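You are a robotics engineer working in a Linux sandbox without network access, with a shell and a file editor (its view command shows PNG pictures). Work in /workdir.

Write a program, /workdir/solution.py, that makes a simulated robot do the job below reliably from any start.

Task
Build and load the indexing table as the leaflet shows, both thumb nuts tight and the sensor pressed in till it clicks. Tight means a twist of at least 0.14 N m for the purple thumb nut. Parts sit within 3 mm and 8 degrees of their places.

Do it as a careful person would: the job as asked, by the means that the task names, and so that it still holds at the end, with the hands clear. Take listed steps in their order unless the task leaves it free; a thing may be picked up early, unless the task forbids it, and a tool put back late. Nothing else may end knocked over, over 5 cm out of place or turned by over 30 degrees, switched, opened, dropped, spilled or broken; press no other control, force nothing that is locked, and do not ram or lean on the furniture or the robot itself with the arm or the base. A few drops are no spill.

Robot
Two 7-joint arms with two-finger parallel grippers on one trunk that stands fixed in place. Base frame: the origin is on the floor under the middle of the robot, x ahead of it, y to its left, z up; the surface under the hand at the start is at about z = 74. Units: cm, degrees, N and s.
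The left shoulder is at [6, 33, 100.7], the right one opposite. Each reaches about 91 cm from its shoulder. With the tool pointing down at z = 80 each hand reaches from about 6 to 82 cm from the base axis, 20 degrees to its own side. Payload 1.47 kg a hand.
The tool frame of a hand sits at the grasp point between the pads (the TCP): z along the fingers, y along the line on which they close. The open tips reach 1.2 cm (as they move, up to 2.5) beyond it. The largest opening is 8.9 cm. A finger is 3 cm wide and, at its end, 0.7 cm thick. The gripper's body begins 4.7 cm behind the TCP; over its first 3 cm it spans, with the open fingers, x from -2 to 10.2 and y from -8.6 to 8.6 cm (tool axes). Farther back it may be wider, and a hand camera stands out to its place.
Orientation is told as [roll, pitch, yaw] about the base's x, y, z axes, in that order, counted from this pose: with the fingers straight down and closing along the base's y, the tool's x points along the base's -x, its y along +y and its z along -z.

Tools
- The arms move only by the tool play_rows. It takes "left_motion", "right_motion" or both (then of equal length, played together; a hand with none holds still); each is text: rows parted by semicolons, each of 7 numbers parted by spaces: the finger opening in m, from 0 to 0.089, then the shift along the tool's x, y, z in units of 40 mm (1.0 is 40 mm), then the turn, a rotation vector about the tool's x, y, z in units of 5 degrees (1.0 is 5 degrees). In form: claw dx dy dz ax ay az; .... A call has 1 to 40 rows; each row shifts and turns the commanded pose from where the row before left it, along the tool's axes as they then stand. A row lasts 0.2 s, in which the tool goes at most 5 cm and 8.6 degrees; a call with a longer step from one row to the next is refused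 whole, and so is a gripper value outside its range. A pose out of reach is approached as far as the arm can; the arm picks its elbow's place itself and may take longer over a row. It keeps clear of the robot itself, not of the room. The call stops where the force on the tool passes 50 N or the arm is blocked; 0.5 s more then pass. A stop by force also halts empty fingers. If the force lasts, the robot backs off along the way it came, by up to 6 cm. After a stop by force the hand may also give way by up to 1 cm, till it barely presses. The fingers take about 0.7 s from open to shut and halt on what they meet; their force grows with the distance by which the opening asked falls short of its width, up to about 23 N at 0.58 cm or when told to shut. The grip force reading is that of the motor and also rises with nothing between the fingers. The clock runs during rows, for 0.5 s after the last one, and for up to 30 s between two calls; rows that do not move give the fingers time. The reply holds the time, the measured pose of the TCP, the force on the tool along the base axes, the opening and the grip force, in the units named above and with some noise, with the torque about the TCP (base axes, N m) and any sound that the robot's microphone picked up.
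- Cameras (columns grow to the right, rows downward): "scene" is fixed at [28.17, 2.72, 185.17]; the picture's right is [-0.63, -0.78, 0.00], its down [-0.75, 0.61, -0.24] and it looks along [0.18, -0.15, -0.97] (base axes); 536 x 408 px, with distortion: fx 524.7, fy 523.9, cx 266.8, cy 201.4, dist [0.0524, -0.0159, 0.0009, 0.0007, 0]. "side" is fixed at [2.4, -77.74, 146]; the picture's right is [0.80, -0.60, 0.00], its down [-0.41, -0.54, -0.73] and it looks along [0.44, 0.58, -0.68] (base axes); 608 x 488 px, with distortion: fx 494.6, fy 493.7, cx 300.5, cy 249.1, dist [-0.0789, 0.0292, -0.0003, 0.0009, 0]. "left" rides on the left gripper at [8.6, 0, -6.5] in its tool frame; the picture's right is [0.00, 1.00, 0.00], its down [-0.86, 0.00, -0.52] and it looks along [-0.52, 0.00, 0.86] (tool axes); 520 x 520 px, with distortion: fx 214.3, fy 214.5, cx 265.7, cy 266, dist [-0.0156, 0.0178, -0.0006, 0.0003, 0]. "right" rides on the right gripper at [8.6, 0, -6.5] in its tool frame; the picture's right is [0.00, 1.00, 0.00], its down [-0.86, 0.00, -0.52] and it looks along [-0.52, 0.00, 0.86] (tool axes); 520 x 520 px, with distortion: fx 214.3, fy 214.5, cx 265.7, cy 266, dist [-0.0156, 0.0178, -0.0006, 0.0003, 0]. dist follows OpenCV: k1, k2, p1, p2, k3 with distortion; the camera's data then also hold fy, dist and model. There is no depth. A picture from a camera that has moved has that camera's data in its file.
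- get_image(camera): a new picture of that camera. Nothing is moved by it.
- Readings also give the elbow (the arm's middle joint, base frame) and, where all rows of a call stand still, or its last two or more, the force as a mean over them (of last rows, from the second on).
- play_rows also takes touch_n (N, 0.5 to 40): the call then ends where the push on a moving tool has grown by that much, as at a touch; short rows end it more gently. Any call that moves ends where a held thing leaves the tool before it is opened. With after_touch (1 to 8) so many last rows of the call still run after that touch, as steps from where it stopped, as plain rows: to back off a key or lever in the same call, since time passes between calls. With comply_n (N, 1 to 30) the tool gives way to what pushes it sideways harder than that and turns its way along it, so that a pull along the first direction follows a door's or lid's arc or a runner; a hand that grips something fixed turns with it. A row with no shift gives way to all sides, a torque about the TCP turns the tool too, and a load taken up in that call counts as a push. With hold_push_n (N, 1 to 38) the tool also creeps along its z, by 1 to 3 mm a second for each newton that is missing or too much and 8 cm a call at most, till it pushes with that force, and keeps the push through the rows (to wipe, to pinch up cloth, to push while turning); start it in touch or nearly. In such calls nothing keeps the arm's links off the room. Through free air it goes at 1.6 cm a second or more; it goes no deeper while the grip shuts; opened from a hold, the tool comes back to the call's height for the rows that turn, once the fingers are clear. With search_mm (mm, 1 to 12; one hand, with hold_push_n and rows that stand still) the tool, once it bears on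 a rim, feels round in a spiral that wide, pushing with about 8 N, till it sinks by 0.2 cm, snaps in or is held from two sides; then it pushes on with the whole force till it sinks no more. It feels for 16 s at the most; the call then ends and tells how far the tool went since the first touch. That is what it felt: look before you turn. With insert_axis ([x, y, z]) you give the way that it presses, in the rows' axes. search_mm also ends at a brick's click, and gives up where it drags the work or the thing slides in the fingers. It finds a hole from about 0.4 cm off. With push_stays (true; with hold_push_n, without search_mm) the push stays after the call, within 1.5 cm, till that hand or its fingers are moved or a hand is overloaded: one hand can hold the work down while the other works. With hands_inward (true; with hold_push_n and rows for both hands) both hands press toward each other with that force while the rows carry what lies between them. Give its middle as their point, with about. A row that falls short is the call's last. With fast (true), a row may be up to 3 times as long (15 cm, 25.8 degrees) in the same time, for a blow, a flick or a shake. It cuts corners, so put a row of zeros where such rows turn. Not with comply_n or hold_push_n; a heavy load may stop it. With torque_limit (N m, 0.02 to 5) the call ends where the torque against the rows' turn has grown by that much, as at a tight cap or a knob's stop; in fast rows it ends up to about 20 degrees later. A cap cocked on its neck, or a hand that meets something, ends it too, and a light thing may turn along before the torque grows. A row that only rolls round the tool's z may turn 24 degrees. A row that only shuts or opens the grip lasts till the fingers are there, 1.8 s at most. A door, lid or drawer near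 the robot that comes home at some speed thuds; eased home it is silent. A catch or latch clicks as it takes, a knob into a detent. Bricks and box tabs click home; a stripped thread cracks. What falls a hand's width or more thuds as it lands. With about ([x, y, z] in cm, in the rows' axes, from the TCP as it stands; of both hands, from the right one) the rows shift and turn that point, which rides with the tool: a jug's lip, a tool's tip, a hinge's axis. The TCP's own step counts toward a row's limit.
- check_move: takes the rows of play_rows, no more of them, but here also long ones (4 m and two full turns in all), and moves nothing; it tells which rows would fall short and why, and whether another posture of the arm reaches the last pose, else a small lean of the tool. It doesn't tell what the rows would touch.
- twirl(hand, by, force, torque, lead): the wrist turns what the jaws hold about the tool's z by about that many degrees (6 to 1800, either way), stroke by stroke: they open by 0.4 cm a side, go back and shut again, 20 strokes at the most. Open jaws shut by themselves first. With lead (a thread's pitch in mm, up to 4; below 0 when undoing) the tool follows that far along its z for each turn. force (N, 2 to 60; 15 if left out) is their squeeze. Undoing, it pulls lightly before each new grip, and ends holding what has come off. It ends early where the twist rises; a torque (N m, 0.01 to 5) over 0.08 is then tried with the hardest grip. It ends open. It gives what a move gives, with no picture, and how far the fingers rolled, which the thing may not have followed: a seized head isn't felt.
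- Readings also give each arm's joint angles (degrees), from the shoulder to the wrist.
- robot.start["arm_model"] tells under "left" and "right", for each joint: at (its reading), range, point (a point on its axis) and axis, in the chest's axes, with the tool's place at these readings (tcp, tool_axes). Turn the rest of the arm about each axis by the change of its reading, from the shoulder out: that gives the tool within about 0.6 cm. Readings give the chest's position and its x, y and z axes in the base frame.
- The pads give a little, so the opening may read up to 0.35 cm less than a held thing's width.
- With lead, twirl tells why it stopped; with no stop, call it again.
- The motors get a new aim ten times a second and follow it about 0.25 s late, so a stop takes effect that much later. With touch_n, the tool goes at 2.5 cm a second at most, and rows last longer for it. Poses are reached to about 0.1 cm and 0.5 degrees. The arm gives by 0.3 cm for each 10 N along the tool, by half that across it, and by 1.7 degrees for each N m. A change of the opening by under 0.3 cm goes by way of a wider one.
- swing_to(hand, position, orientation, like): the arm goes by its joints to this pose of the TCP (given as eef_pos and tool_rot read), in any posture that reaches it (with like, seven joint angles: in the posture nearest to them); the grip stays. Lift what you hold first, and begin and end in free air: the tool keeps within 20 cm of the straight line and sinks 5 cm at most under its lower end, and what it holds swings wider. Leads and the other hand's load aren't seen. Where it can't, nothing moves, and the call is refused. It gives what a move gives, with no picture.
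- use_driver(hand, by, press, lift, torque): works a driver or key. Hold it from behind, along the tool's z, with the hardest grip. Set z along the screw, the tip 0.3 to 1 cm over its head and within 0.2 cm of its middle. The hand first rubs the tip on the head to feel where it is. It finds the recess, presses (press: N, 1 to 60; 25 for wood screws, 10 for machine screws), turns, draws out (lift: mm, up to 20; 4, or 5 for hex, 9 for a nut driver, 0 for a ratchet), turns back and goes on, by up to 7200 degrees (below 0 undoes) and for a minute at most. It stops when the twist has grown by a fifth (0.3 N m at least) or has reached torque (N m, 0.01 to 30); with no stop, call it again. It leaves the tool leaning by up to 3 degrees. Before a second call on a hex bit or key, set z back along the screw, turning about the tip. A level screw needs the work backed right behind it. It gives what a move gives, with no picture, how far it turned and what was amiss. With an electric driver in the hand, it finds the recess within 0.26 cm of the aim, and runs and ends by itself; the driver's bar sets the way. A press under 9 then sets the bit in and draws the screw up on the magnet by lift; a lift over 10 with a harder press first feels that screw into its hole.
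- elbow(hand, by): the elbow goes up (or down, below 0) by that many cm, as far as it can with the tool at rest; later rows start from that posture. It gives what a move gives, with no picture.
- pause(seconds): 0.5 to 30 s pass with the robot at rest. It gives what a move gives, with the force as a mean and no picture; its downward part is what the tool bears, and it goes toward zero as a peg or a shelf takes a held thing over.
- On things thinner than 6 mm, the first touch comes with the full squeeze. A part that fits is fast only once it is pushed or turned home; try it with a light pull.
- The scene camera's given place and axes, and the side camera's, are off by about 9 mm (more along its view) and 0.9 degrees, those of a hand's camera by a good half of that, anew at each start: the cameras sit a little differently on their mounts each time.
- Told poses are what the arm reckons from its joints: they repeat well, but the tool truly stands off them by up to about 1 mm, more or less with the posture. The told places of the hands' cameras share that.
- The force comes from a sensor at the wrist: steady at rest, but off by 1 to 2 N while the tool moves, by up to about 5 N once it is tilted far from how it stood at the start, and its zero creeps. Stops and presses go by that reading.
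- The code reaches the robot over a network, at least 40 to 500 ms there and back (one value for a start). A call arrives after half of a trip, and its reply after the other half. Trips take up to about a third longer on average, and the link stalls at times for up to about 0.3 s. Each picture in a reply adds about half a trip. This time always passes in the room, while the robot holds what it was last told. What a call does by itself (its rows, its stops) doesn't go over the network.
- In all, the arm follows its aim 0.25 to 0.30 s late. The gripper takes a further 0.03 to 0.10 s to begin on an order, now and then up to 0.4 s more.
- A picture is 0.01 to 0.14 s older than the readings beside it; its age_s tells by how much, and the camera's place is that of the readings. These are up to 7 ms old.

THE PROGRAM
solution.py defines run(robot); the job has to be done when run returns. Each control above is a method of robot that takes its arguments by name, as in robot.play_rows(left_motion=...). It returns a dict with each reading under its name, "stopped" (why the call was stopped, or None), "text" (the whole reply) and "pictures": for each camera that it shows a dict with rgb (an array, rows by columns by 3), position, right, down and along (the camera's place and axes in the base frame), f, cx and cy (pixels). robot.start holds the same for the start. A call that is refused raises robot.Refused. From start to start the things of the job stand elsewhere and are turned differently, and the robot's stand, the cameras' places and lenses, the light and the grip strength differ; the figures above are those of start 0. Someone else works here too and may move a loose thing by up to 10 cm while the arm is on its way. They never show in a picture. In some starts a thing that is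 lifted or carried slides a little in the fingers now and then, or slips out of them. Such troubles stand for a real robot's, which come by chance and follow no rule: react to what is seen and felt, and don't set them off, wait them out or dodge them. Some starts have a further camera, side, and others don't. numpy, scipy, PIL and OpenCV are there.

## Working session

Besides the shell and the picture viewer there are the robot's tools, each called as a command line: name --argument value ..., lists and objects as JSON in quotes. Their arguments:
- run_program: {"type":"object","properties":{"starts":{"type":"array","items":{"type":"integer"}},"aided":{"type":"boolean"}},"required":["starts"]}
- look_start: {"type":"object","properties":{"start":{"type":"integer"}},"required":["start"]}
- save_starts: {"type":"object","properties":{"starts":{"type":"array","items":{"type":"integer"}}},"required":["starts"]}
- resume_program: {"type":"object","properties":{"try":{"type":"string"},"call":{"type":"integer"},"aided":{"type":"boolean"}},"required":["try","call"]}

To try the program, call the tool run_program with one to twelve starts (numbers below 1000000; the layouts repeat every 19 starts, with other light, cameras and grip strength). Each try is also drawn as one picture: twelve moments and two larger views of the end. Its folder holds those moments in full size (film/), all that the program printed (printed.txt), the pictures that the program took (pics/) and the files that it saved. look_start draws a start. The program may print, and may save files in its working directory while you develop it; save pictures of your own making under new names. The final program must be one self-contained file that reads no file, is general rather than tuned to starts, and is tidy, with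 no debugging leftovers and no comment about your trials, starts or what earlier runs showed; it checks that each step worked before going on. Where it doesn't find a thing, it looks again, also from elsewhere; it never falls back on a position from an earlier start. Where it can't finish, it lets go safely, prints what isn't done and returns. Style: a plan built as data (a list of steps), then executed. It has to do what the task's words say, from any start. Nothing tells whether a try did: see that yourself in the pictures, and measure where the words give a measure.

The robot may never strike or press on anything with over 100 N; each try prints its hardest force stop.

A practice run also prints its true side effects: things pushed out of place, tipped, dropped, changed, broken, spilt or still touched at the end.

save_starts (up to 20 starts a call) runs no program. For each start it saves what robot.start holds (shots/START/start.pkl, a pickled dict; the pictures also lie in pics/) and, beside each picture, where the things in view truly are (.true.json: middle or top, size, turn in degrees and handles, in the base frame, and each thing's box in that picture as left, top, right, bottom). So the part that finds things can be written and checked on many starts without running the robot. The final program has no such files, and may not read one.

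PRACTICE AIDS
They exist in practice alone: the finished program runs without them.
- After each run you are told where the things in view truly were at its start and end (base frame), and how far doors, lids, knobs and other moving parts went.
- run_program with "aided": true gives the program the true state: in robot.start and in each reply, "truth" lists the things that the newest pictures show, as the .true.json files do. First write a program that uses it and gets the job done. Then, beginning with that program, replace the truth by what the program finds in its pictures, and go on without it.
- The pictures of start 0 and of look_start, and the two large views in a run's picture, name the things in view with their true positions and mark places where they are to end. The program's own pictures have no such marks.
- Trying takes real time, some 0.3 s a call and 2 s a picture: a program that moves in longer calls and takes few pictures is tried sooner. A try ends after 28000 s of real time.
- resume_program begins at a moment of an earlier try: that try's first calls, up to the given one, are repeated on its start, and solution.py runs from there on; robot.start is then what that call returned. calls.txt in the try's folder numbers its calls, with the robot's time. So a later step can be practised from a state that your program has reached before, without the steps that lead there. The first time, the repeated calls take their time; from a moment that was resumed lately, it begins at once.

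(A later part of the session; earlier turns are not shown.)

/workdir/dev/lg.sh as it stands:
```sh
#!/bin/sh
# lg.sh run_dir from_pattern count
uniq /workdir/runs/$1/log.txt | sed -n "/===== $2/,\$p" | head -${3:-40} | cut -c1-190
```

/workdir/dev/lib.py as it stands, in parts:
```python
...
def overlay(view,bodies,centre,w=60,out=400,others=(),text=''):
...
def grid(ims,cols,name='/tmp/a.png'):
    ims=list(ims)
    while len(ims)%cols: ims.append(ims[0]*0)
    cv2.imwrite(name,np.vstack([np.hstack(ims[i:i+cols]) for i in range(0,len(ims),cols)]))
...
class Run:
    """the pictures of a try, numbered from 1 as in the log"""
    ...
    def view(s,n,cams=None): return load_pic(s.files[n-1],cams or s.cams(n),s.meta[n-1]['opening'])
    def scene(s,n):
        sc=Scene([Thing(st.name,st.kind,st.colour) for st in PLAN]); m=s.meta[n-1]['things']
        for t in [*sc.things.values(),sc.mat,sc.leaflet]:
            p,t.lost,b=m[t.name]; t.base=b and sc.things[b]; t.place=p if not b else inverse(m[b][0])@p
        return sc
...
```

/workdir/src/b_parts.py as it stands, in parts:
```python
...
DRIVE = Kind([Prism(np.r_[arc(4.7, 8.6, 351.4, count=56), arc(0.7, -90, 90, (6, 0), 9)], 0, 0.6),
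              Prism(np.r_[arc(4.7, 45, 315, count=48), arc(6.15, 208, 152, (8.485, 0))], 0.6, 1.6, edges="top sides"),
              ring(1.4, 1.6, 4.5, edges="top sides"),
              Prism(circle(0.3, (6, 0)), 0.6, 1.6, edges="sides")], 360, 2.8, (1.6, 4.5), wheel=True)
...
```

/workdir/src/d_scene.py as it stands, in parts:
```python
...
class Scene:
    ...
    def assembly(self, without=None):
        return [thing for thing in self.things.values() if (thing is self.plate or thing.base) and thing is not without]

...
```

```bash
cd /workdir && ls runs/ runs/018_start33; cat runs/018_start33/printed.txt; for r in runs/018*; do echo $r; grep -E "=====|   drive wheel|   table plate|   star wheel" $r/log.txt | awk '{ if ($3=="=====") printf("\n  %s %s %s %s:", $4,$5,$6,$7); else printf(" %s%s", substr($3,1,1), $5)}' | cut -c1-150 | head -17 | tr '\n' '|' ; echo; done
```

```text
runs/:
002_start8
003_start0
004_start8
005_start8
006_start8
007_start0
007_start14
007_start7
008_start2
009_start18
009_start5
010_start5
011_start5
012_start5
013_start5
014_start5
015_start19
015_start24
015_start26
016_start5
017_start20
017_start22
017_start25
017_start29
017_start30
017_start31
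017_start38
018_start23
018_start27
018_start33
018_start34
018_start35
018_start36
018_start43
018_start48
018_start49

runs/018_start33:
calls.txt
film
film.png
log.txt
pics
pics.pkl
printed.txt
solution.py
Stopped: the cup by the sensor was not found. Not done: cup by the sensor, cup at the back, red slug, black slug, yellow slug.
197 pictures 1640 s [drive wheel: a part is stuck]
runs/018_start23
|  bush on the tall:|  bush on the short:|  drive wheel 222 :|  star wheel 306 : d0.09|  table plate 389 : d0.3 s0.47|  nut on the tall: d0.37 t0.53|  nut on the short: d0.18 t0.64|  cup by the sensor: d0.11 t0.77 d0.08 t0.77|  cup at the back: d0.25 t1.16 d0.45 t0.14|  cup by the label: d0.49 t0.01 d0.86 t-1.21 d0.8 t-0.19|  cup by the drive: d0.8 t0.19 d0.8 t0.13|  red slug 1191 : d0.81 t0.07|  black slug 1273 : d0.83 t0.05|  yellow slug 1318 : d0.55 t0.04 d0.46 t0.05|  sensor 1358  : d0.46 t0.04 d0.62 t0.06|
runs/018_start27
|  bush on the tall:|  bush on the short:|  drive wheel 291 :|  star wheel 343 : d-0.01|  table plate 393 : d-0.01 s-0.12|  nut on the tall: d-0.41 t-0.01|  nut on the short: d-0.04 t0.2|  cup by the sensor: d0.02 t0.07 d-0.06 t0.1|  cup at the back: d-0.14 t1.24 d-0.23 t1.7 d-0.18 t0.66|  cup by the label: d0.92 t0.36 d0.78 t-0.77|  cup by the drive: d0.78 t-3.2 d0.94 t-3.17 d0.67 t-3.17 d0.58 t-3.17 d0.58 t-3.35 d0.73 t-3.35 d0.36 t-3.35 d0.39 t-3.35 d0.39 t-3.34 d0.48 t-3.34 d|  red slug 1957 : d-1.67 t-3.32|  black slug 2011 : d-1.64 t-3.3|  yellow slug 2058 : d-1.9 t-3.3 d-1.98 t-3.29 d-1.98 t-3.3 d-1.97 t-3.31 d-2.03 t-3.27 d-2.35 t-3.32 d-2.49 t-3.36 d-2.12 t-3.39 d-2.02 t-3.41 d-1.77|
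runs/018_start33
|  bush on the tall:|  bush on the short:|  drive wheel 320 :|  star wheel 390 : d-4.61|  table plate 472 : d-4.65 s0.13|  nut on the tall: d-4.82 t0.02|  nut on the short: d-4.97 t0.12|  cup by the sensor: d-4.98 t-0.03 d-4.98 t-0.98|  cup at the back: d-4.87 t-0.27 d-4.92 t-0.26|  cup by the label: d-5.48 t-3.77 d-5.08 t-4.06 d-5.49 t-1.28 d-5.58 t-0.06|  cup by the drive: d-5.58 t0.12 d-5.58 t0.12|  red slug 1208 : d-5.53 t0.1|  black slug 1252 : d-5.2 t0.12|  yellow slug 1296 : d-5.62 t0.11 d-5.54 t0.12|  sensor 1340  : d-5.54 t0.13 d-5.35 t9.36|  drive wheel 1461 : t9.36 t9.35|
runs/018_start34
|  bush on the tall:|  bush on the short:|  drive wheel 245 :|  star wheel 310 : d0.0|  table plate 435 : d0.0 s1.13|  nut on the tall: d-1.4 t0.93|  nut on the short: d-1.9 t0.84|  cup by the sensor: d-1.61 t1.1 d-1.61 t0.73|  cup at the back: d-1.83 t1.04 d-1.74 t1.01 d-1.83 t1.01 d-1.9 t1.03|  cup by the label: d-1.26 t-0.59 d-1.67 t-0.69|  cup by the drive: d-1.46 t-3.69 d-1.25 t-3.74 d-1.4 t-3.74 d-1.63 t-3.7|  red slug 1310 : d-1.6 t-3.73|  black slug 1382 : d-1.81 t-3.65|  yellow slug 1432 : d-1.98 t-3.64 d-1.91 t-3.64 d-1.89 t-3.63 d-1.79 t-3.64 d-2.02 t-3.65 d-1.8 t-3.64 d-2.02 t-3.65 d-2.09 t-3.65 d-2.2 t-3.64 d-1.7|
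runs/018_start35
|  bush on the tall:|  bush on the short:|  drive wheel 406 :|  star wheel 477 : d-0.01|  table plate 535 : d-0.01 s-0.18|  nut on the tall: d-1.14 t-0.38|  nut on the short: d-1.17 t-1.2|  cup by the sensor: d-1.18 t-0.74 d-1.16 t-0.74|  cup at the back: d-1.13 t-0.56 d-1.1 t-1.81 d-1.25 t-1.12 d-1.26 t-0.58|  cup by the label: d-1.11 t0.45 d-1.18 t-0.98|  cup by the drive: d-1.18 t-1.19 d-1.03 t-1.19 d-1.12 t-1.19 d-1.25 t-1.19|  red slug 1269 : d-1.18 t-1.22|  black slug 1316 : d-1.13 t-1.22|  yellow slug 1369 : d-1.4 t-1.21 d-1.18 t-1.22 d-1.19 t-1.18 d-1.25 t-1.17|  sensor 1430  : d-1.25 t-1.16 d-1.05 t-1.15|
runs/018_start36
|  bush on the tall:|  bush on the short:|  drive wheel 293 :|  star wheel 384 : d0.11|  table plate 469 : d0.11 s-0.2|  nut on the tall: d0.43 t-0.39|  nut on the short: d0.45 t-0.33|  cup by the sensor: d0.45 t-0.26 d0.45 t0.66|  cup at the back: d0.45 t0.24 d0.45 t-0.07|  cup by the label: d0.45 t0.21 d0.45 t0.36|  cup by the drive: d-0.45 t-0.08 d-1.07 t-0.1|  red slug 1202 : d-1.12 t-0.06|  black slug 1254 : d-1.12 t-0.07|  yellow slug 1297 : d-1.12 t-0.08 d-1.12 t-0.08|  sensor 1346  : d-1.26 t-0.07 d-16.57 t-0.06|  drive wheel 1478 : t-0.04 t-0.06 d0.01 t8.21|
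runs/018_start43
|  bush on the tall:|  bush on the short:|  drive wheel 236 :|  star wheel 290 : d-0.01|  table plate 347 : d-1.43 s-0.06|  nut on the tall: d-1.53 t-0.07|  nut on the short: d-1.42 t0.05|  cup by the sensor: d-1.4 t-0.31 d-1.45 t-0.97|  cup at the back: d-1.72 t-0.69 d-2.24 t-0.69|  cup by the label: d-2.05 t1.9 d-1.75 t1.91 d-1.76 t1.91 d-1.8 t1.94|  cup by the drive: d-2.04 t-0.84 d-2.03 t-0.86|  red slug 1169 : d-2.07 t-0.86|  black slug 1220 : d-1.81 t-0.86|  yellow slug 1269 : d-2.0 t-0.93 d-1.97 t-0.84|  sensor 1310  : d-1.97 t-0.84 d-2.02 t-0.83|
runs/018_start48
|  bush on the tall:|  bush on the short:|  drive wheel 332 :|  star wheel 462 : d0.03|  table plate 557 : d0.41 s-0.85|  nut on the tall: d0.83 t-0.84|  nut on the short: d0.51 t-0.91|  cup by the sensor: d0.51 t-0.73 d0.51 t-0.73|  cup at the back: d0.8 t-1.74 d0.56 t-0.42|  cup by the label: d1.09 t-1.15 d1.21 t0.01|  cup by the drive: d1.26 t1.45 d1.37 t1.47 d1.4 t1.44 d1.4 t1.43|  red slug 1422 : d1.4 t1.43|  black slug 1517 : d1.18 t1.47|  yellow slug 1566 : d1.16 t1.49 d0.99 t1.47 d1.08 t1.43 d1.09 t1.42|  sensor 1637  : d1.09 t1.46 d1.42 t1.46|  sensor 1705  : d1.47 t1.43|
runs/018_start49
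|  bush on the tall:|  bush on the short:|  drive wheel 250 :|  star wheel 307 : d-0.61|  table plate 362 : d-0.61 s0.11|  nut on the tall: d-0.52 t0.02|  nut on the short: d-0.69 t-0.02|  cup by the sensor: d-0.61 t0.44 d-0.61 t-0.26|  cup at the back: d-0.66 t2.88 d-0.8 t2.88 d-0.69 t2.91 d-0.76 t2.69|  cup by the label: d-0.61 t2.85 d-0.38 t2.39 d-0.21 t1.41 d-0.19 t0.14|  cup by the drive: d-0.23 t0.85 d-0.32 t0.85|  red slug 1201 : d-0.34 t0.89|  black slug 1256 : d0.03 t0.85|  yellow slug 1345 : d-0.03 t0.82 d-0.05 t0.88|  sensor 1392  : d-0.05 t0.88 d-0.11 t0.89|
```

```bash
cd /workdir && cat src/e_arm.py src/f_planning.py
```

```text
# ---------------------------------------------------------------- the arms

WIDE_OPEN = 8.89
ROW_SHIFT, ROW_TURN, ROWS_PER_CALL = 4.5, 8.3, 40
CHEST_FRONT = 11.0


class Trouble(Exception):
    """A step did not work out as it should."""


class Missing(Trouble):
    """A thing is nowhere on the bench."""


def hand_pose(position, heading, lean=0.0):
    """Fingers down, the camera's side toward `heading`; a positive lean raises the camera."""
    return shift(*position) @ turn(z=heading) @ turn(x=180) @ turn(y=lean)


class Chain:
    """An arm's kinematics."""

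    def __init__(self, start, name):
        model = start["arm_model"][name]
        chest = frame(start["chest position"], np.array(start["chest axes"], float).T)
        self.readings, self.limits = np.array(model["at"]), np.array(model["range"])
        self.points = apply(chest, model["point"])
        self.axes = unit(np.array(model["axis"]) @ chest[:3, :3].T)
        self.tool = chest @ frame(model["tcp"], Rotation.from_matrix(np.array(model["tool_axes"]).T).as_matrix())
        self.shoulder = self.points[0]

    def forward(self, joints):
        """For rows of joint angles: the tool's place and axes, and each joint's point and axis."""
        turned, moved = np.eye(3)[None], np.zeros((len(joints), 3))
        points, axes = [], []
        for point, axis, angles in zip(self.points, self.axes, (joints - self.readings).T):
            points.append(turned @ point + moved)
            turned = turned @ Rotation.from_rotvec(np.outer(angles, axis), degrees=True).as_matrix()
            axes.append(turned @ axis)
            moved = points[-1] - turned @ point
        return turned @ self.tool[:3, 3] + moved, turned @ self.tool[:3, :3], np.stack(points, 1), np.stack(axes, 1)

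    def solve(self, poses):
        """For each tool pose: the joint angles with the elbow up, and by how many degrees they clear their limits."""
        poses = np.reshape(poses, (-1, 4, 4))
        places, wanted = poses[:, :3, 3], poses[:, :3, :3]
        joints = np.tile([0.0, 0, 0, 100, 0, 80, 0], (len(poses), 1))
        wrist = places - 25 * wanted[:, :, 2] - self.shoulder
        joints[:, 0] = self.axes[0, 2] * np.degrees(np.arctan2(wrist[:, 1], wrist[:, 0]))
        _, held, _, axes = self.forward(joints)
        joints[:, 6] = (rotation_vector(wanted @ held.transpose(0, 2, 1)) * axes[:, 6]).sum(1)
        moving = [0, 1, 3, 4, 5, 6]
        for _ in range(18):
            place, held, points, axes = self.forward(joints)
            miss = np.c_[places - place, 20 * np.radians(rotation_vector(wanted @ held.transpose(0, 2, 1)))]
            rates = np.concatenate([np.cross(axes, place[:, None] - points), 20 * axes], 2)[:, moving]
            step = np.linalg.solve(rates @ rates.transpose(0, 2, 1) + np.eye(6), rates @ miss[..., None])[..., 0]
            joints[:, moving] += np.degrees(step / np.maximum(1, 3 * np.abs(step).max(1))[:, None])
        joints[:, 6] = wrap(joints[:, 6])
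        room = np.minimum(joints - self.limits[:, 0], self.limits[:, 1] - joints).min(1)
        room = np.min([room, (joints[:, 3] - 25) / 2, 120 - np.abs(joints[:, 4]), 165 - np.abs(joints[:, 6]),
                       6 * self.clearance(carried(poses, HAND_CORNERS)[..., :2], points[:, 5:6, :2])], 0)
        return joints, np.where(np.linalg.norm(miss, axis=1) < 0.05, room, -90)

    def clearance(self, hands, wrists):
        """How many cm hand and wrist have to spare, seen from above, before the robot's chest and shoulders."""
        own, other = self.shoulder[:2], self.shoulder[:2] * (1, -1)
        gaps = [np.linalg.norm(points - shoulder, axis=2).min(1) - least
                for points, shoulder, least in ((hands, own, 10.5), (hands, other, 16), (wrists, other, 23))]
        return np.min([*gaps, hands[..., 0].min(1) - CHEST_FRONT], 0)


class Arm:
    """Moves one hand and keeps its last readings, its latest `goal` and the goals that ended in `mishaps`."""

    def __init__(self, robot, name):
        self.robot, self.name = robot, name
        self.chain, self.camera = Chain(robot.start, name), Camera()
        self.side = np.sign(self.chain.shoulder[1])
        self.ready = hand_pose((45, 12 * self.side, 104), -20 * self.side)
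        self.parked = hand_pose((25, 60 * self.side, 108), 55 * self.side)
        self.reply, self.heard = robot.start, ""
        self.goal, self.mishaps, self.claw = self.pose, [], min(self.opening, WIDE_OPEN)

    @property
    def pose(self):
        axes = Rotation.from_euler("xyz", self.reply[self.name + "_tool_rot"], degrees=True).as_matrix()
        return frame(self.reply[self.name + "_eef_pos"], axes) @ turn(y=180)

    @property
    def opening(self):
        return self.reply[self.name + "_gripper_width"]

    @property
    def joints(self):
        return np.array(self.reply[self.name + "_joint angles"])

    @property
    def clicked(self):
        return "snap" in self.heard or "click" in self.heard

    def mishaps_near(self, tools):
        return sum(np.linalg.norm(carried(tools, HAND_CORNERS) - apply(goal, HAND_CORNERS), axis=2).max(1) < 8
                   for goal in self.mishaps)

    def look(self):
        picture = self.robot.get_image(camera=self.name)["pictures"][self.name]
        return View(picture, self.camera, self.opening)

    def call(self, control, **arguments):
        try:
            self.reply = control(**arguments)
        except self.robot.Refused as refusal:
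            raise Trouble(f"the robot refused a move: {refusal}") from refusal
        self.heard += str(self.reply.get("heard") or "")

    def near(self, pose, distance, angle):
        miss = inverse(pose) @ self.pose
        return np.linalg.norm(miss[:3, 3]) < distance and np.linalg.norm(rotation_vector(miss)) < angle

    def play(self, poses, **options):
        """Play one row to each pose. Gives the reason why that stopped, if it did."""
        for first in range(0, len(poses), ROWS_PER_CALL):
            path = [self.pose, *poses[first:first + ROWS_PER_CALL]]
            steps = [inverse(before) @ after for before, after in zip(path, path[1:])]
            rows = [[self.claw / 100, *step[:3, 3] / 4, *rotation_vector(step) / 5] for step in steps]
            motion = ";".join(" ".join(f"{number:.5f}" for number in row) for row in rows)
            self.call(self.robot.play_rows, **{self.name + "_motion": motion}, **options)
            stopped = self.reply["stopped"] or ""
            if "left the tool" in stopped:
                raise Trouble("a part slipped out of the fingers")
            if stopped:
                return stopped
        return ""

    def lean_and_heading(self, pose):
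        """The heading is counted so that the wrist's stop never lies between two of them."""
        lean = swing_between(-UP, pose[:3, 2])
        outward = bearing(pose[:3, 3] - 25 * pose[:3, 2] - self.chain.shoulder)
        return lean, outward + wrap(bearing((turn(*-lean) @ pose)[:3, 0]) - outward)

    def line(self, start, end, pace=1.0):
        """Row poses along a straight line, easing in and out."""
        (lean0, heading0), (lean1, heading1) = self.lean_and_heading(start), self.lean_and_heading(end)
        if np.linalg.norm(rotation_vector(inverse(start) @ end)) < 10:
            heading1 = heading0 + wrap(heading1 - heading0)
        way = end[:3, 3] - start[:3, 3]
        rows = max(np.linalg.norm(way) / ROW_SHIFT, (abs(heading1 - heading0) + np.linalg.norm(lean1 - lean0)) / ROW_TURN)
        steps = np.r_[0.5, np.ones(max(math.ceil(rows / pace - 1.1), 0)), 0.5, 0.1] if rows > 0.002 else np.ones(1)
        return [shift(*start[:3, 3] + share * way) @ turn(*lean0 + share * (lean1 - lean0))
                @ hand_pose((0, 0, 0), heading0 + share * (heading1 - heading0))
                for share in np.cumsum(steps) / steps.sum()]

    def path(self, waypoints, pace=1.0):
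        return [pose for start, end in zip(waypoints, waypoints[1:]) for pose in self.line(start, end, pace)]

    def move(self, *waypoints, pace=1.0):
        """Go through free air by these poses and come to rest."""
        end = self.goal = waypoints[-1]
        stopped = self.play(self.path([self.pose, *waypoints, end], pace))
        if not stopped and not self.near(end, 0.25, 0.7):
            stopped = self.play(self.path([self.pose, end, end], pace))
        if stopped or not self.near(end, 0.5, 2):
            raise Trouble(stopped or f"the {self.name} arm fell short of its aim")

    def feel(self, end, force, stride=0.4):
        """Shift the tool straight to a pose's place, or till it touches something. Tells whether it did."""
        start, self.goal = self.pose, end
        way = (end - start)[:3, 3]
        return bool(self.play([shift(*step) @ start for step in [*spaced(0 * way, way, stride)[1:], way, way]], touch_n=force))

    def swing(self, pose):
        """Go to a pose in free air by the joints, ending with the elbow up."""
        angles = Rotation.from_matrix((pose @ turn(y=180))[:3, :3]).as_euler("xyz", degrees=True)
        self.call(self.robot.swing_to, hand=self.name, position=pose[:3, 3].tolist(), orientation=angles.tolist(),
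                  like=self.chain.solve(pose)[0][0].tolist())

    def grip(self, opening):
        self.claw = float(np.clip(opening, 0, WIDE_OPEN))
        self.play([self.pose] * 2)

    def twirl(self, by, torque, lead):
        """Screw on what lies between the jaws. Tells whether the twist rose to that torque."""
        self.call(self.robot.twirl, hand=self.name, by=by, force=20, torque=torque, lead=lead)
        self.claw = self.opening
        return "rose" in (self.reply["stopped"] or "")


# ---------------------------------------------------------------- planning moves

SAFE_HEIGHT = 86.8   # above everything on the bench but the leaflet
FITS = np.array([(0.9, 0.6, 0), (0.6, 0.3, 0.7), (0.6, 0.15, 2), (0.35, 0.15, 3)])   # open fingers' gap, margin, cost
BODY_SKIN = np.concatenate([Box(box).skin(2.0) for box in HAND_BOXES])
WRIST_SKIN = 6 * unit(Box((-1, 1) * 3).skin(0.7))

Stop = namedtuple("Stop", "tool gap lift")   # where a hand takes or leaves a thing; it may stay higher by `lift`
Move = namedtuple("Move", "cost thing arm width grasp pick place final")
Target = namedtuple("Target", "goals may_lift rise final")


@lru_cache(None)
def finger_skin(opening, gap):
    spacings = [0.4] * 2 + [0.6] * 2 + [1.2] * 6
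    return np.concatenate([Box(box).skin(spacing) for box, spacing in zip(finger_boxes(opening, gap), spacings)])


def backed_off(tools, distance):
    """The tool drawn back as nearly straight up as its pads allow."""
    moved = np.array(tools)
    moved[..., :3, 3] += distance * unit(UP - moved[..., 2:3, 1] * moved[..., :3, 1])
    return moved


def lean_costs(tools):
    ahead = np.degrees(np.arctan2(tools[:, 2, 0], -tools[:, 2, 2]))
    aside = np.degrees(np.arcsin(np.clip(tools[:, 2, 1], -1, 1)))
    return np.where((-46 < ahead) & (ahead < 62) & (np.abs(aside) < 25), (ahead / 35) ** 2 + (aside / 12) ** 2, np.inf)


@lru_cache(None)
def holds(kind):
    """The ways to hold a kind of thing, the surest first: a cost, the width, and the tool's pose for each heading."""
    low, high = kind.band
    axis = np.outer(spaced(low, high, 0.05), UP)
    heights = np.arange(high - 1.3, low + 1, -1.5) if high - low > 4 else [(low + high) / 2]
    pitches = range(-30, 31, 15) if kind.wheel else range(-165, 181, 15)
    found = []
    for height, pitch, aside, depth in product(heights, pitches, (0, -0.5, 0.5, -1, 1), np.arange(-0.55, 1.5, 0.15)):
        tips = hand_pose((0, 0, height), 0, pitch) @ shift(aside, 0, depth)
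        x, _, z = apply(inverse(tips), axis).T
        bite = min(0.05 * np.clip(np.minimum((1.6 - np.abs(x)) / 0.6, -z / 1.2), 0, 1).sum(), 2.2)
        on_flange = kind.wheel and apply(tips, [(-1.6, 0, 0), (1.6, 0, 0)])[:, 2].min() < low + 0.25
        if bite > 0.15 and z.min() > -5 and not on_flange:
            lever = abs((height - (low + high) / 2) * math.sin(math.radians(pitch)))
            cost = 0.6 / bite + 0.6 * abs(aside) + 0.3 * lever + abs(pitch) / 90
            step = 180 if len(kind.widths) > 1 else ROUND
            found += [(cost, width, headings(90 * side, step) @ tips @ shift(z=-tip_reach(width)))
                      for side, width in enumerate(kind.widths)]
    return sorted(found, key=lambda hold: hold[0])


@lru_cache(None)
def headings(first, step):
    return np.array([turn(z=angle) for angle in range(first, first + 360, step)])


class Relief:
    """The height of whatever stands at each place."""

    CELL, CORNER, CELLS = 0.15, np.array([-5.0, -90.0]), np.array([800, 1200])

    def __init__(self, bodies):
        self.heights = np.full(self.CELLS, BENCH, np.float32)
        for prisms, pose in bodies:
            points = apply(pose, np.concatenate([prism.skin for prism in prisms]))
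            np.maximum.at(self.heights, self.cells(points), np.float32(points[:, 2]))
        self.widened = {}

    def cells(self, points):
        cells = np.clip((points[..., :2] - self.CORNER) / self.CELL, 0, self.CELLS - 1).astype(int)
        return cells[..., 0], cells[..., 1]

    def grown(self, margin):
        if margin not in self.widened:
            size = 2 * round(margin / self.CELL) + 1
            self.widened[margin] = cv2.dilate(self.heights, cv2.getStructuringElement(cv2.MORPH_ELLIPSE, (size, size)))
        return self.widened[margin]

    def headroom(self, points, margin):
        """For each row of points: how far they stay above everything within the margin."""
        return (points[..., 2] - self.grown(margin)[self.cells(points)]).min(-1)

    def body_room(self, tools):
        return self.headroom(carried(tools, BODY_SKIN), 1.2) - 0.6

    def arm_costs(self, arm, tools):
        """How awkward each tool pose is for an arm; infinite where it is out of reach."""
        joints, room = arm.chain.solve(tools)
        wrists = arm.chain.forward(joints)[2][:, 5:6]
        free = (room > 3) & (self.headroom(wrists + WRIST_SKIN, 1.2) > 0)
        return np.where(free, np.maximum(28 - room, 0) / 10 + 1.2 * arm.mishaps_near(tools), np.inf)

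    def rate(self, tools, costs, width, may_lift, ceiling):
        """Add to the costs of tool poses how tightly the hand fits there. Also gives each pose's gap and lift."""
        costs, gaps, lifts = np.where(costs < ceiling, costs, np.inf), np.zeros(len(tools)), np.zeros(len(tools))
        worth = np.isfinite(costs)
        if worth.any():
            chosen = tools[worth]
            body = np.minimum(self.body_room(chosen), 0)
            on_the_way = [chosen] + [backed_off(chosen, 2)] * bool(np.abs(chosen[:, 2, 1]).max() > 0.05)
            needed = -np.array([np.min([body] + [self.headroom(carried(each, finger_skin(width, gap)), margin) - 0.2
                                                 for each in on_the_way], 0) for gap, margin, _ in FITS])
            penalties = np.where(needed <= may_lift, FITS[:, 2:] + 1.5 * needed / max(may_lift, 0.1), np.inf)
            best = penalties.argmin(0)
            costs[worth] += penalties.min(0)
            gaps[worth], lifts[worth] = FITS[best, 0], needed[best, np.arange(len(best))]
        return np.where(costs < ceiling, costs, np.inf), gaps, lifts

    def reach(self, arm, tools, costs, rise):
        """Add to the costs of tool poses what it takes to reach them from `rise` higher up."""
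        costs, worth = costs.copy(), np.isfinite(costs)
        if worth.any():
            costs[worth] += self.arm_costs(arm, np.r_[tools[worth], backed_off(tools[worth], rise)]).reshape(2, -1).max(0)
        return costs

    def free_spots(self, arms, radius):
        """A few roomy places on the mat that both arms reach."""
        heights = self.grown(0.3)[::3, ::3]
        places = self.CORNER + 3 * self.CELL * np.moveaxis(np.indices(heights.shape), 0, -1)
        room, footing = (3 * self.CELL * cv2.distanceTransform(np.uint8(free), cv2.DIST_L2, 3)
                         for free in (heights < MAT_TOP + 0.3, np.abs(heights - MAT_TOP) < 0.3))
        stretch = np.max([np.abs(np.linalg.norm(places - arm.chain.shoulder[:2], axis=2) - 48) for arm in arms], 0)
        merit = np.minimum(room - radius, 7) + np.minimum(footing - radius, 4) - np.maximum(stretch - 12, 0) / 2
        merit[footing < radius + 1] = -np.inf
        spots = []
        while len(spots) < 3 and np.isfinite(merit.max()):
            spots.append(places[np.unravel_index(merit.argmax(), merit.shape)])
            merit[np.linalg.norm(places - spots[-1], axis=2) < 8] = -np.inf
        return spots


def seat_target(kind, seat, entry):
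    """A thing's seat, in each of the turns that look alike."""
    def goals(grasp):
        lean = 180 - tilt_of(grasp)
        allowed = lean < (3 if kind is NUT else 32) and (kind is not NUT or np.linalg.norm(grasp[:2, 3]) < 0.4)
        return seat @ headings(0, kind.period), np.full(360 // kind.period, (lean / 20) ** 2 if allowed else np.inf)
    return Target(goals, 2.6 if kind is BUSH else 0.1, entry + 2, True)


def rest_target(kind, spots, tilts):
    """Free spots where a thing is let go in one of these tilts; from a small one it settles upright."""
    def goals(grasp):
        poses, costs = [np.zeros((0, 4, 4))], []
        for (rank, spot), tilt in product(enumerate(spots), tilts):
            attitude = turn(y=tilt) @ turn(z=90 - bearing(grasp[:3, 1])) @ shift(z=-kind.height / 2)
            poses.append(shift(*spot, MAT_TOP - apply(attitude, kind.corners)[:, 2].min()) @ headings(0, 30) @ attitude)
            costs += [0.4 * rank + (wrap(tilt, 90) / 25) ** 2] * 12
        return np.concatenate(poses), np.array(costs)
    return Target(goals, 0.6 if kind.period == ROUND else 0.1, 4, False)


def cheapest_move(thing, target, relief, arms, ways, ceiling, in_hand):
    """The best way, if any costs less than the ceiling, to bring a thing to a target. The first arm is preferred."""
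    best = None
    for cost, width, grasps in ways:
        tools = thing.pose @ grasps
        costs, gaps = cost + lean_costs(tools), np.zeros(len(tools))
        if costs.min() >= ceiling:
            continue
        goals, goal_costs = target.goals(grasps[0])
        least = (goal_costs + lean_costs(goals @ grasps[0])).min(initial=np.inf)
        if not in_hand:
            costs, gaps, _ = relief.rate(tools, costs, width, 0, ceiling - least)
        for rank, arm in enumerate(arms):
            picks = costs if in_hand else relief.reach(arm, tools, costs, 4) + 0.7 * rank
            alike = thing.kind.period == ROUND or not target.final
            for pick in np.argsort(picks)[:1 if alike else None]:
                if picks[pick] + least >= ceiling:
                    break
                goals, goal_costs = target.goals(grasps[pick])
                ends = goals @ grasps[pick]
                totals, end_gaps, lifts = relief.rate(ends, picks[pick] + goal_costs + lean_costs(ends), width,
                                                      target.may_lift, ceiling)
                totals = relief.reach(arm, ends, totals, target.rise)
                end = totals.argmin()
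                if totals[end] < ceiling:
                    best = Move(totals[end], thing, arm, width, grasps[pick], Stop(tools[pick], gaps[pick], 0),
                                Stop(ends[end], end_gaps[end], lifts[end]), target.final)
                    ceiling = 0.93 * best.cost
    return best


def plan_move(thing, seat, relief, arms, hold=None):
    """Bring a thing to its seat, or failing that stand it up on a free spot, or at least lay it down there."""
    kind, best = thing.kind, None
    options = [(0, seat)] if seat else []
    settling = (0, -15, 15, -30, 30) if kind.period == ROUND else (0,)
    options.append((5, rest_target(kind, relief.free_spots(arms, kind.radius), settling)))
    if kind.tilts and tilt_of(thing.pose) > 25:
        options.append((12, rest_target(kind, relief.free_spots(arms, kind.height / 2), (-90, 90))))
    for surcharge, target in options:
        move = cheapest_move(thing, target, relief, arms, [hold] if hold else holds(kind),
                             (best.cost if best else 40) - surcharge, hold is not None)
        best = move._replace(cost=move.cost + surcharge) if move else best
    return best


def route(arm, end, relief, skin):
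    """Waypoints over the top of everything to a pose at or above the end. `skin` covers the fingers and their load."""
    def raised(pose, extra):
        pose = shift(z=max(SAFE_HEIGHT + extra - apply(pose, np.r_[skin, BODY_SKIN])[:, 2].min(), 0)) @ pose
        inward = unit((arm.chain.shoulder - pose[:3, 3]) * (1, 1, 0))
        nearer = np.array([shift(*distance * inward) @ pose for distance in (0, 1.5, 3, 6, 10)])
        return nearer[np.argmax(arm.chain.solve(nearer)[1] > 1)]

    def upright(pose, position, extra):
        return raised(hand_pose((*position[:2], pose[2, 3]), arm.lean_and_heading(pose)[1]), extra)

    for extra in (0, 2, 5, 9, 15):
        first, last = raised(arm.pose, extra), raised(end, extra)
        for vias in ([], [upright(first, first[:3, 3], extra), upright(last, last[:3, 3], extra)],
                     [shift(z=max(first[2, 3], last[2, 3]) + 2 - arm.ready[2, 3]) @ arm.ready],
                     [upright(first, arm.ready[:3, 3], extra), upright(last, arm.ready[:3, 3], extra)]):
            poses = np.array(arm.path([first, *vias, last]))
            joints, room = arm.chain.solve(poses)
            points = carried(poses, skin)
            if (room.min() > min(0, room[0] - 1) and np.abs(np.diff(joints, axis=0)).max(initial=0) < 45
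                    and points[..., 2].min() > SAFE_HEIGHT - 0.3
                    and min(relief.headroom(points, 1.2).min(), relief.body_room(poses).min()) > 0.5):
                return [first, *vias, last]
    raise Trouble(f"the {arm.name} arm has no free way")


def viewpoint(arm, target, relief, bodies, earlier, distance, heading, lean):
    """A tool pose, near this heading and lean, that shows the target from another side than the earlier views."""
    choices = lattice(np.arange(-180, 180, 30), np.unique([lean, 0, 25]), (0.05, 0.35, 0.65), (-0.45, 0, 0.45), (0, 5, 13))
    tools = np.array([hand_pose(target, heading + turned, leaned) @ shift(*-CAMERA_MOUNT[:3, 3])
                      @ shift(*(distance + farther) * np.array([ahead, aside, -1]))
                      for turned, leaned, ahead, aside, farther in choices])
    eyes = (tools @ CAMERA_MOUNT)[:, :3, 3]
    sights = unit(eyes - target)
    costs = np.abs(choices - (0, lean, 0.35, 0, 0)) @ (1 / 100, 1 / 15, 0.5, 0.5, 0.15) + relief.arm_costs(arm, tools)
    for view in earlier:
        costs += np.maximum(42 - np.degrees(np.arccos(np.clip(sights @ unit(view.eye - target), -1, 1))), 0) / 8
    fingers = carried(tools, finger_skin(WIDE_OPEN, 0))
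    room = np.min([relief.body_room(tools) - 1, relief.headroom(fingers, 1.2) - 1, fingers[..., 2].min(1) - SAFE_HEIGHT], 0)
    costs = np.where(room > 0, costs + 10 * np.maximum(0.75 - sights[:, 2], 0), np.inf)
    if not np.isfinite(costs.min()):
        raise Trouble(f"the {arm.name} hand cannot look there")
    return tools[min(np.argsort(costs)[:20], key=lambda index: costs[index] + 4 * hidden(target[None], eyes[index], bodies)[0])]
```

```bash
cd /workdir && dev/lg.sh 018_start33 "drive wheel" 24; echo; dev/lg.sh 018_start34 "cup by the label" 18; echo;  dev/lg.sh 018_start27 "cup by the label" 75
```

```text
[351 p38] ===== drive wheel 320
[373 p41] find drive wheel [0.77] [59.92 24.9  75.5 ] 0.0 176.65 0.1
[373 p41] move drive wheel left final 1.55 pitch 15 leans 15 15 gaps 0.9 0.9 lift -0.0 held [-0.79 -0.    4.62] 7.01
[392 p42] last look [-0.01 -0.01  0.  ] 0.82 1.0
[400 p43] gripped 2.77 [-0.02  0.07  0.1 ] [ 0.07 -0.    0.02] 0.78
[416 p44] load [ 0.04 -0.02  0.03] [-0.35 -0.32 -0.36] 0.58
[416 p44] plate [0.09 0.08 0.  ] -89.32 0.81
[419 p44]  miss [0.03 0.   0.02] [-0.52 -0.23 -0.09]
[419 p44]  at [0.04 0.05 6.73] 0 
[429 p44]  at [0.13 0.02 0.04] 0 : the force on the tool changed by as much as was as
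[429 p45] plate [-0.    0.04  0.  ] -89.34 0.67
[434 p46] seated [0.1  0.04 0.01] [-0.64 -0.42 -4.8 ] 0.8
[434 p46] ===== star wheel 390
[449 p49] find star wheel [0.8] [43.21 18.73 76.3 ] 0.0 35.79 0.06
[449 p49] move star wheel left final 0.85 pitch 0 leans 0 0 gaps 0.9 0.9 lift -0.0 held [-0.   -0.    4.26] 0.33
[456 p50] last look [-0.03  0.04  0.  ] 0.93 0.86
[464 p51] gripped 3.2 [0.02 0.02 0.14] [-0.04 -0.   -0.  ] 0.9
[483 p52] load [ 0.   -0.    0.03] [ 0.11 -0.03 -0.02] 0.79
[483 p52] plate [ 0.03 -0.08 -0.  ] -89.26 0.75
[483 p52]   drive wheel -4.61 0.85
[485 p52]  miss [ 0.03 -0.01  0.03] [ 0.14  0.05 -0.16]
[485 p52]  at [-0.    0.02  8.23] 0 
[488 p52]  at [ 0.07 -0.06  6.83] 0 : the force on the tool changed by as much as was as
[488 p53] load [-0. -0.  0.] [ 0.03 -0.02  0.  ] 0.81

[1226 p104] ===== cup by the label 1198
[1239 p107] find cup by the label [0.8] [ 30.48 -10.92  76.1 ] 0.0 117.16 0.38
[1239 p107] find black slug [0.52, -0.02, -0.02, -0.49, 0.2, 0.03] [23.63 -0.78 76.4 ] 0.0 113.16 1.64
[1239 p107] move cup by the label right final 1.28 pitch 0 leans 0 0 gaps 0.9 0.9 lift -0.0 held [ 0.   -0.    3.42] 0.82
[1252 p108] last look [-0.01  0.01  0.  ] 0.74 0.92
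[1258 p109] gripped 3.68 [-0.02  0.   -0.12] [ 0.04 -0.02  0.  ] 0.6
[1271 p110] load [0.01 0.   0.09] [ 0.02  0.26 -0.  ] 0.78
[1271 p110] plate [-0.01 -0.05  0.  ] -89.33 0.51
[1271 p110]   drive wheel -1.26 0.71
[1271 p110]   table plate -0.59 0.69
[1272 p110]  miss [-0.07  0.   -0.02] [ 0.23  0.05 -0.08]
[1272 p110]  at [-0.02 -0.07  1.68] 0.21 
[1276 p110]  at [-0.03  0.02  0.15] 0.21 d): the force on the tool changed by as much as was 
[1276 p111] plate [0.03 0.05 0.  ] -89.17 0.54
[1276 p111]   drive wheel -1.67 0.72
[1276 p111]   table plate -0.69 0.68
[1280 p112] seated [-0.15  0.03 -0.1 ] [-0.27 -0.57 -0.01] 0.41
[1280 p112] ===== cup by the drive wheel 1244

[1121 p102] ===== cup by the label 1106
[1136 p105] find cup by the label [0.84] [ 64.25 -25.94  76.1 ] 0.0 67.97 0.41
[1136 p105] move cup by the label right final 0.83 pitch 0 leans 0 0 gaps 0.9 0.9 lift -0.0 held [ 0.   -0.    3.42] 0.74
[1148 p106] last look [-0.  0.  0.] 0.76 1.0
[1154 p107] gripped 3.68 [-0.1   0.11 -0.02] [-0.05  0.07  0.  ] 0.58
[1171 p108] load [ 0.01  0.01 -0.04] [-0.16  0.02 -0.  ] 0.61
[1171 p108] plate [-0.02 -0.   -0.  ] 173.75 0.61
[1171 p108]   drive wheel 0.92 0.71
[1171 p108]   table plate 0.36 0.84
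[1173 p108]  miss [ 0.03  0.02 -0.01] [ 0.35  0.17 -0.31]
[1173 p108]  at [-0.02 -0.04  1.69] 0 
[1177 p108]  at [-0.03 -0.09  0.02] 0 d): the force on the tool changed by as much as was 
[1177 p109] plate [-0.    0.02 -0.  ] 173.83 0.49
[1177 p109]   drive wheel 0.78 0.71
[1177 p109]   table plate -0.77 0.83
[1181 p110] seated [-0.09 -0.    0.02] [ 0.43 -0.51  0.08] 0.44
[1181 p110] ===== cup by the drive wheel 1153
[1192 p113] find cup by the drive wheel [0.85] [ 46.33 -24.94  76.1 ] 0.0 37.14 0.35
[1192 p113] move cup by the drive wheel right final 0.83 pitch 0 leans 0 0 gaps 0.9 0.9 lift -0.0 held [ 0.   -0.    3.42] 0.36
[1199 p114] last look [ 0.01 -0.03  0.  ] 0.75 0.71
[1206 p115] gripped 3.68 [-0.05  0.    0.05] [ 0.05  0.02 -0.  ] 0.63
[1218 p116] load [-0.   -0.   -0.03] [ 0.06 -0.08 -0.  ] 0.65
[1218 p116] plate [-0.03  0.03 -0.  ] 173.55 0.41
[1218 p116]   drive wheel 0.78 0.0
[1218 p116]   table plate -3.2 0.62
[1220 p116]  miss [-0.03  0.03 -0.03] [-0.25 -0.03  0.24]
[1220 p116]  at [ 0.03 -0.01  1.67] 0 
[1224 p116]  at [-0.07 -0.03  0.02] 0 d): the force on the tool changed by as much as was 
[1224 p117] plate [ 0.1  -0.02  0.  ] 173.72 0.47
[1224 p117]   drive wheel 0.94 0.66
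[1224 p117]   table plate -3.17 0.62
[1226 p118] plate [-0.03 -0.04  0.  ] 174.25 0.51
[1226 p118]   drive wheel 0.67 0.58
[1226 p118]   table plate -3.17 0.65
[1228 p119] plate [-0.04 -0.02  0.  ] 174.05 0.45
[1228 p119]   drive wheel 0.58 0.6
[1228 p119]   table plate -3.17 0.71
[1234 p120] seated [-0.01  0.21 -0.03] [-0.91  0.17  0.01] 0.35
[1245 p123] find cup by the drive wheel [0.81] [44.39 -6.02 82.39] 0.61 -23.05 0.41
[1245 p123] move cup by the drive wheel right final 1.13 pitch 0 leans 1 0 gaps 0.9 0.9 lift -0.0 held [ 0.5  -0.    3.42] 0.28
[1252 p124] last look [-0.05 -0.05  0.  ] 0.74 0.77
[1259 p125] gripped 3.65 [-0.06  0.03 -0.01] [ 0.05  0.06 -0.  ] 0.55
[1267 p126] load [ 0.    0.01 -0.02] [-0.04 -0.02  0.  ] 0.57
[1267 p126] plate [0.05 0.02 0.  ] 174.08 0.38
[1267 p126]   drive wheel 0.58 0.0
[1267 p126]   table plate -3.35 0.51
[1269 p126]  miss [ 0.05 -0.06  0.07] [-0.17 -0.2  -0.43]
[1269 p126]  at [-0.07  0.06  1.77] 0 
[1272 p126]  at [-0.09 -0.03  0.69] 0 d): the force on the tool changed by as much as was 
[1272 p127] load [ 0.   -0.    0.02] [-0.01  0.05 -0.  ] 0.52
[1272 p127]  at [-0.09 -0.03  0.71] 0.01 d): the force on the tool changed by as much as was 
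[1280 p127]  at [ 0.01  0.32 -0.09] 0.01 ): it sank and bears again, or is held from two side
[1280 p128] plate [-0.07  0.    0.  ] 174.13 0.37
[1280 p128]   drive wheel 0.73 0.62
[1280 p128]   table plate -3.35 0.28
[1282 p129] plate [ 0.02 -0.01  0.  ] 174.54 0.34
[1282 p129]   drive wheel 0.36 0.54
[1282 p129]   table plate -3.35 0.29
[1285 p130] plate [-0.02  0.03  0.  ] 174.35 0.31
[1285 p130]   drive wheel 0.39 0.71
[1285 p130]   table plate -3.35 0.42
[1293 p131] seated [-0.    0.26  0.03] [-1.08 -0.11 -0.02] 0.39
[1302 p134] find cup by the drive wheel [0.79] [44.43 -6.02 82.36] 0.0 140.33 0.41
[1302 p134] move cup by the drive wheel right final 1.13 pitch 0 leans 0 0 gaps 0.9 0.9 lift -0.0 held [ 0.5  -0.    3.42] 0.26
[1309 p135] last look [-0.02 -0.02  0.  ] 0.71 0.75
[1315 p136] gripped 3.68 [-0.03 -0.03  0.12] [-0.02  0.03 -0.  ] 0.52
[1324 p137] load [ 0.01 -0.   -0.03] [-0.    0.04  0.  ] 0.56
[1324 p137] plate [0.02 0.01 0.  ] 174.25 0.35
[1324 p137]   drive wheel 0.39 0.0
[1324 p137]   table plate -3.34 0.52
[1325 p137]  miss [ 0.01  0.04 -0.05] [ 0.05 -0.26 -0.21]
[1325 p137]  at [-0.02 -0.04  1.66] 0 
[1328 p137]  at [-0.04 -0.1   0.69] 0 d): the force on the tool changed by as much as was 
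[1328 p138] load [ 0.   -0.    0.04] [ 0.01  0.15 -0.  ] 0.55
[1328 p138]  at [-0.04 -0.09  0.73] 0 d): the force on the tool changed by as much as was 
```

```bash
cd /workdir/dev && cat > v1.py <<'E'
from lib import *
r=Run('018_start33'); ims=[]
for n in (42,43,44,45,46,52):
    v=r.view(n); sc=r.scene(n); m=r.meta[n-1]; d=sc.things['drive wheel']
    pose=v.tool@m['held'] if m['held'] is not None and m['load']=='drive wheel' else d.pose
    ims.append(overlay(v,[(DRIVE.prisms,pose)],None,260,520,text=str(n)))
grid(ims,3)
E
python v1.py
```

```text
(no output)
```

View /tmp/a.png

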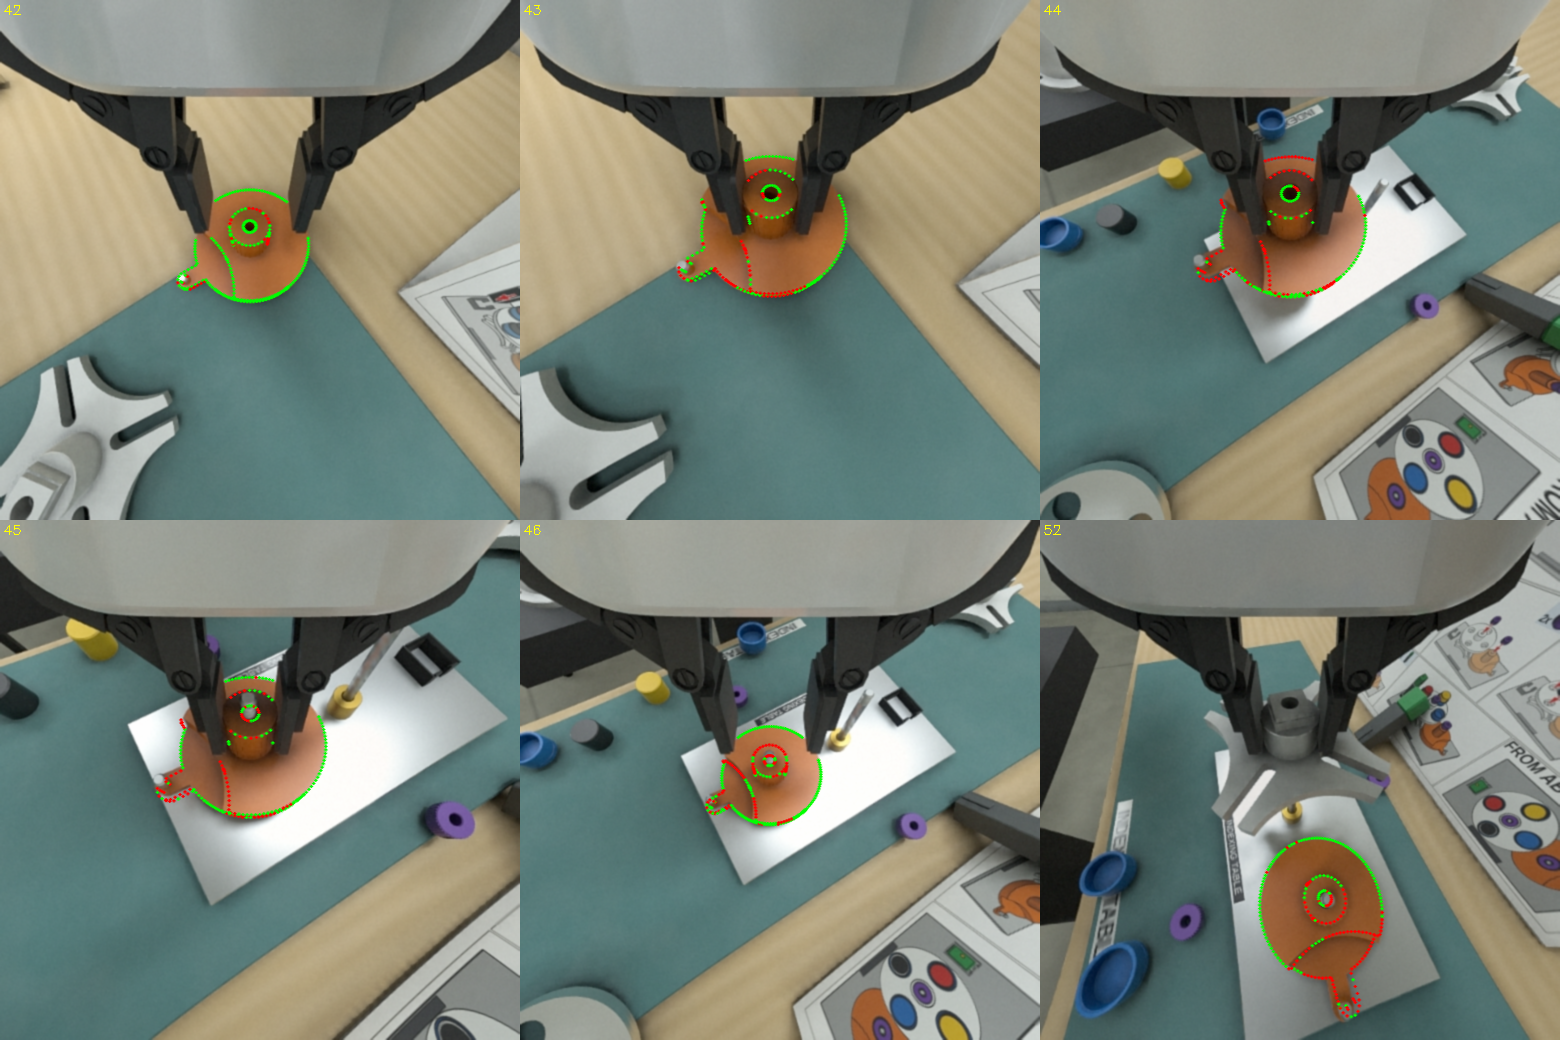

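```bash
cd /workdir/dev && cat > v1.py <<'E'
from lib import *
r=Run(sys.argv[1]); ims=[]
for n in map(int,sys.argv[2:]):
    v=r.view(n); sc=r.scene(n); m=r.meta[n-1]
    b=[t.body for t in sc.assembly()]
    if m['held'] is not None: b.append((sc.things[m['load']].kind.prisms,v.tool@m['held']))
    ims.append(overlay(v,b,None,260,520,text=str(n)))
grid(ims,3)
E
python v1.py 018_start33 154 155 156 160 162 168
```

```text
(no output)
```

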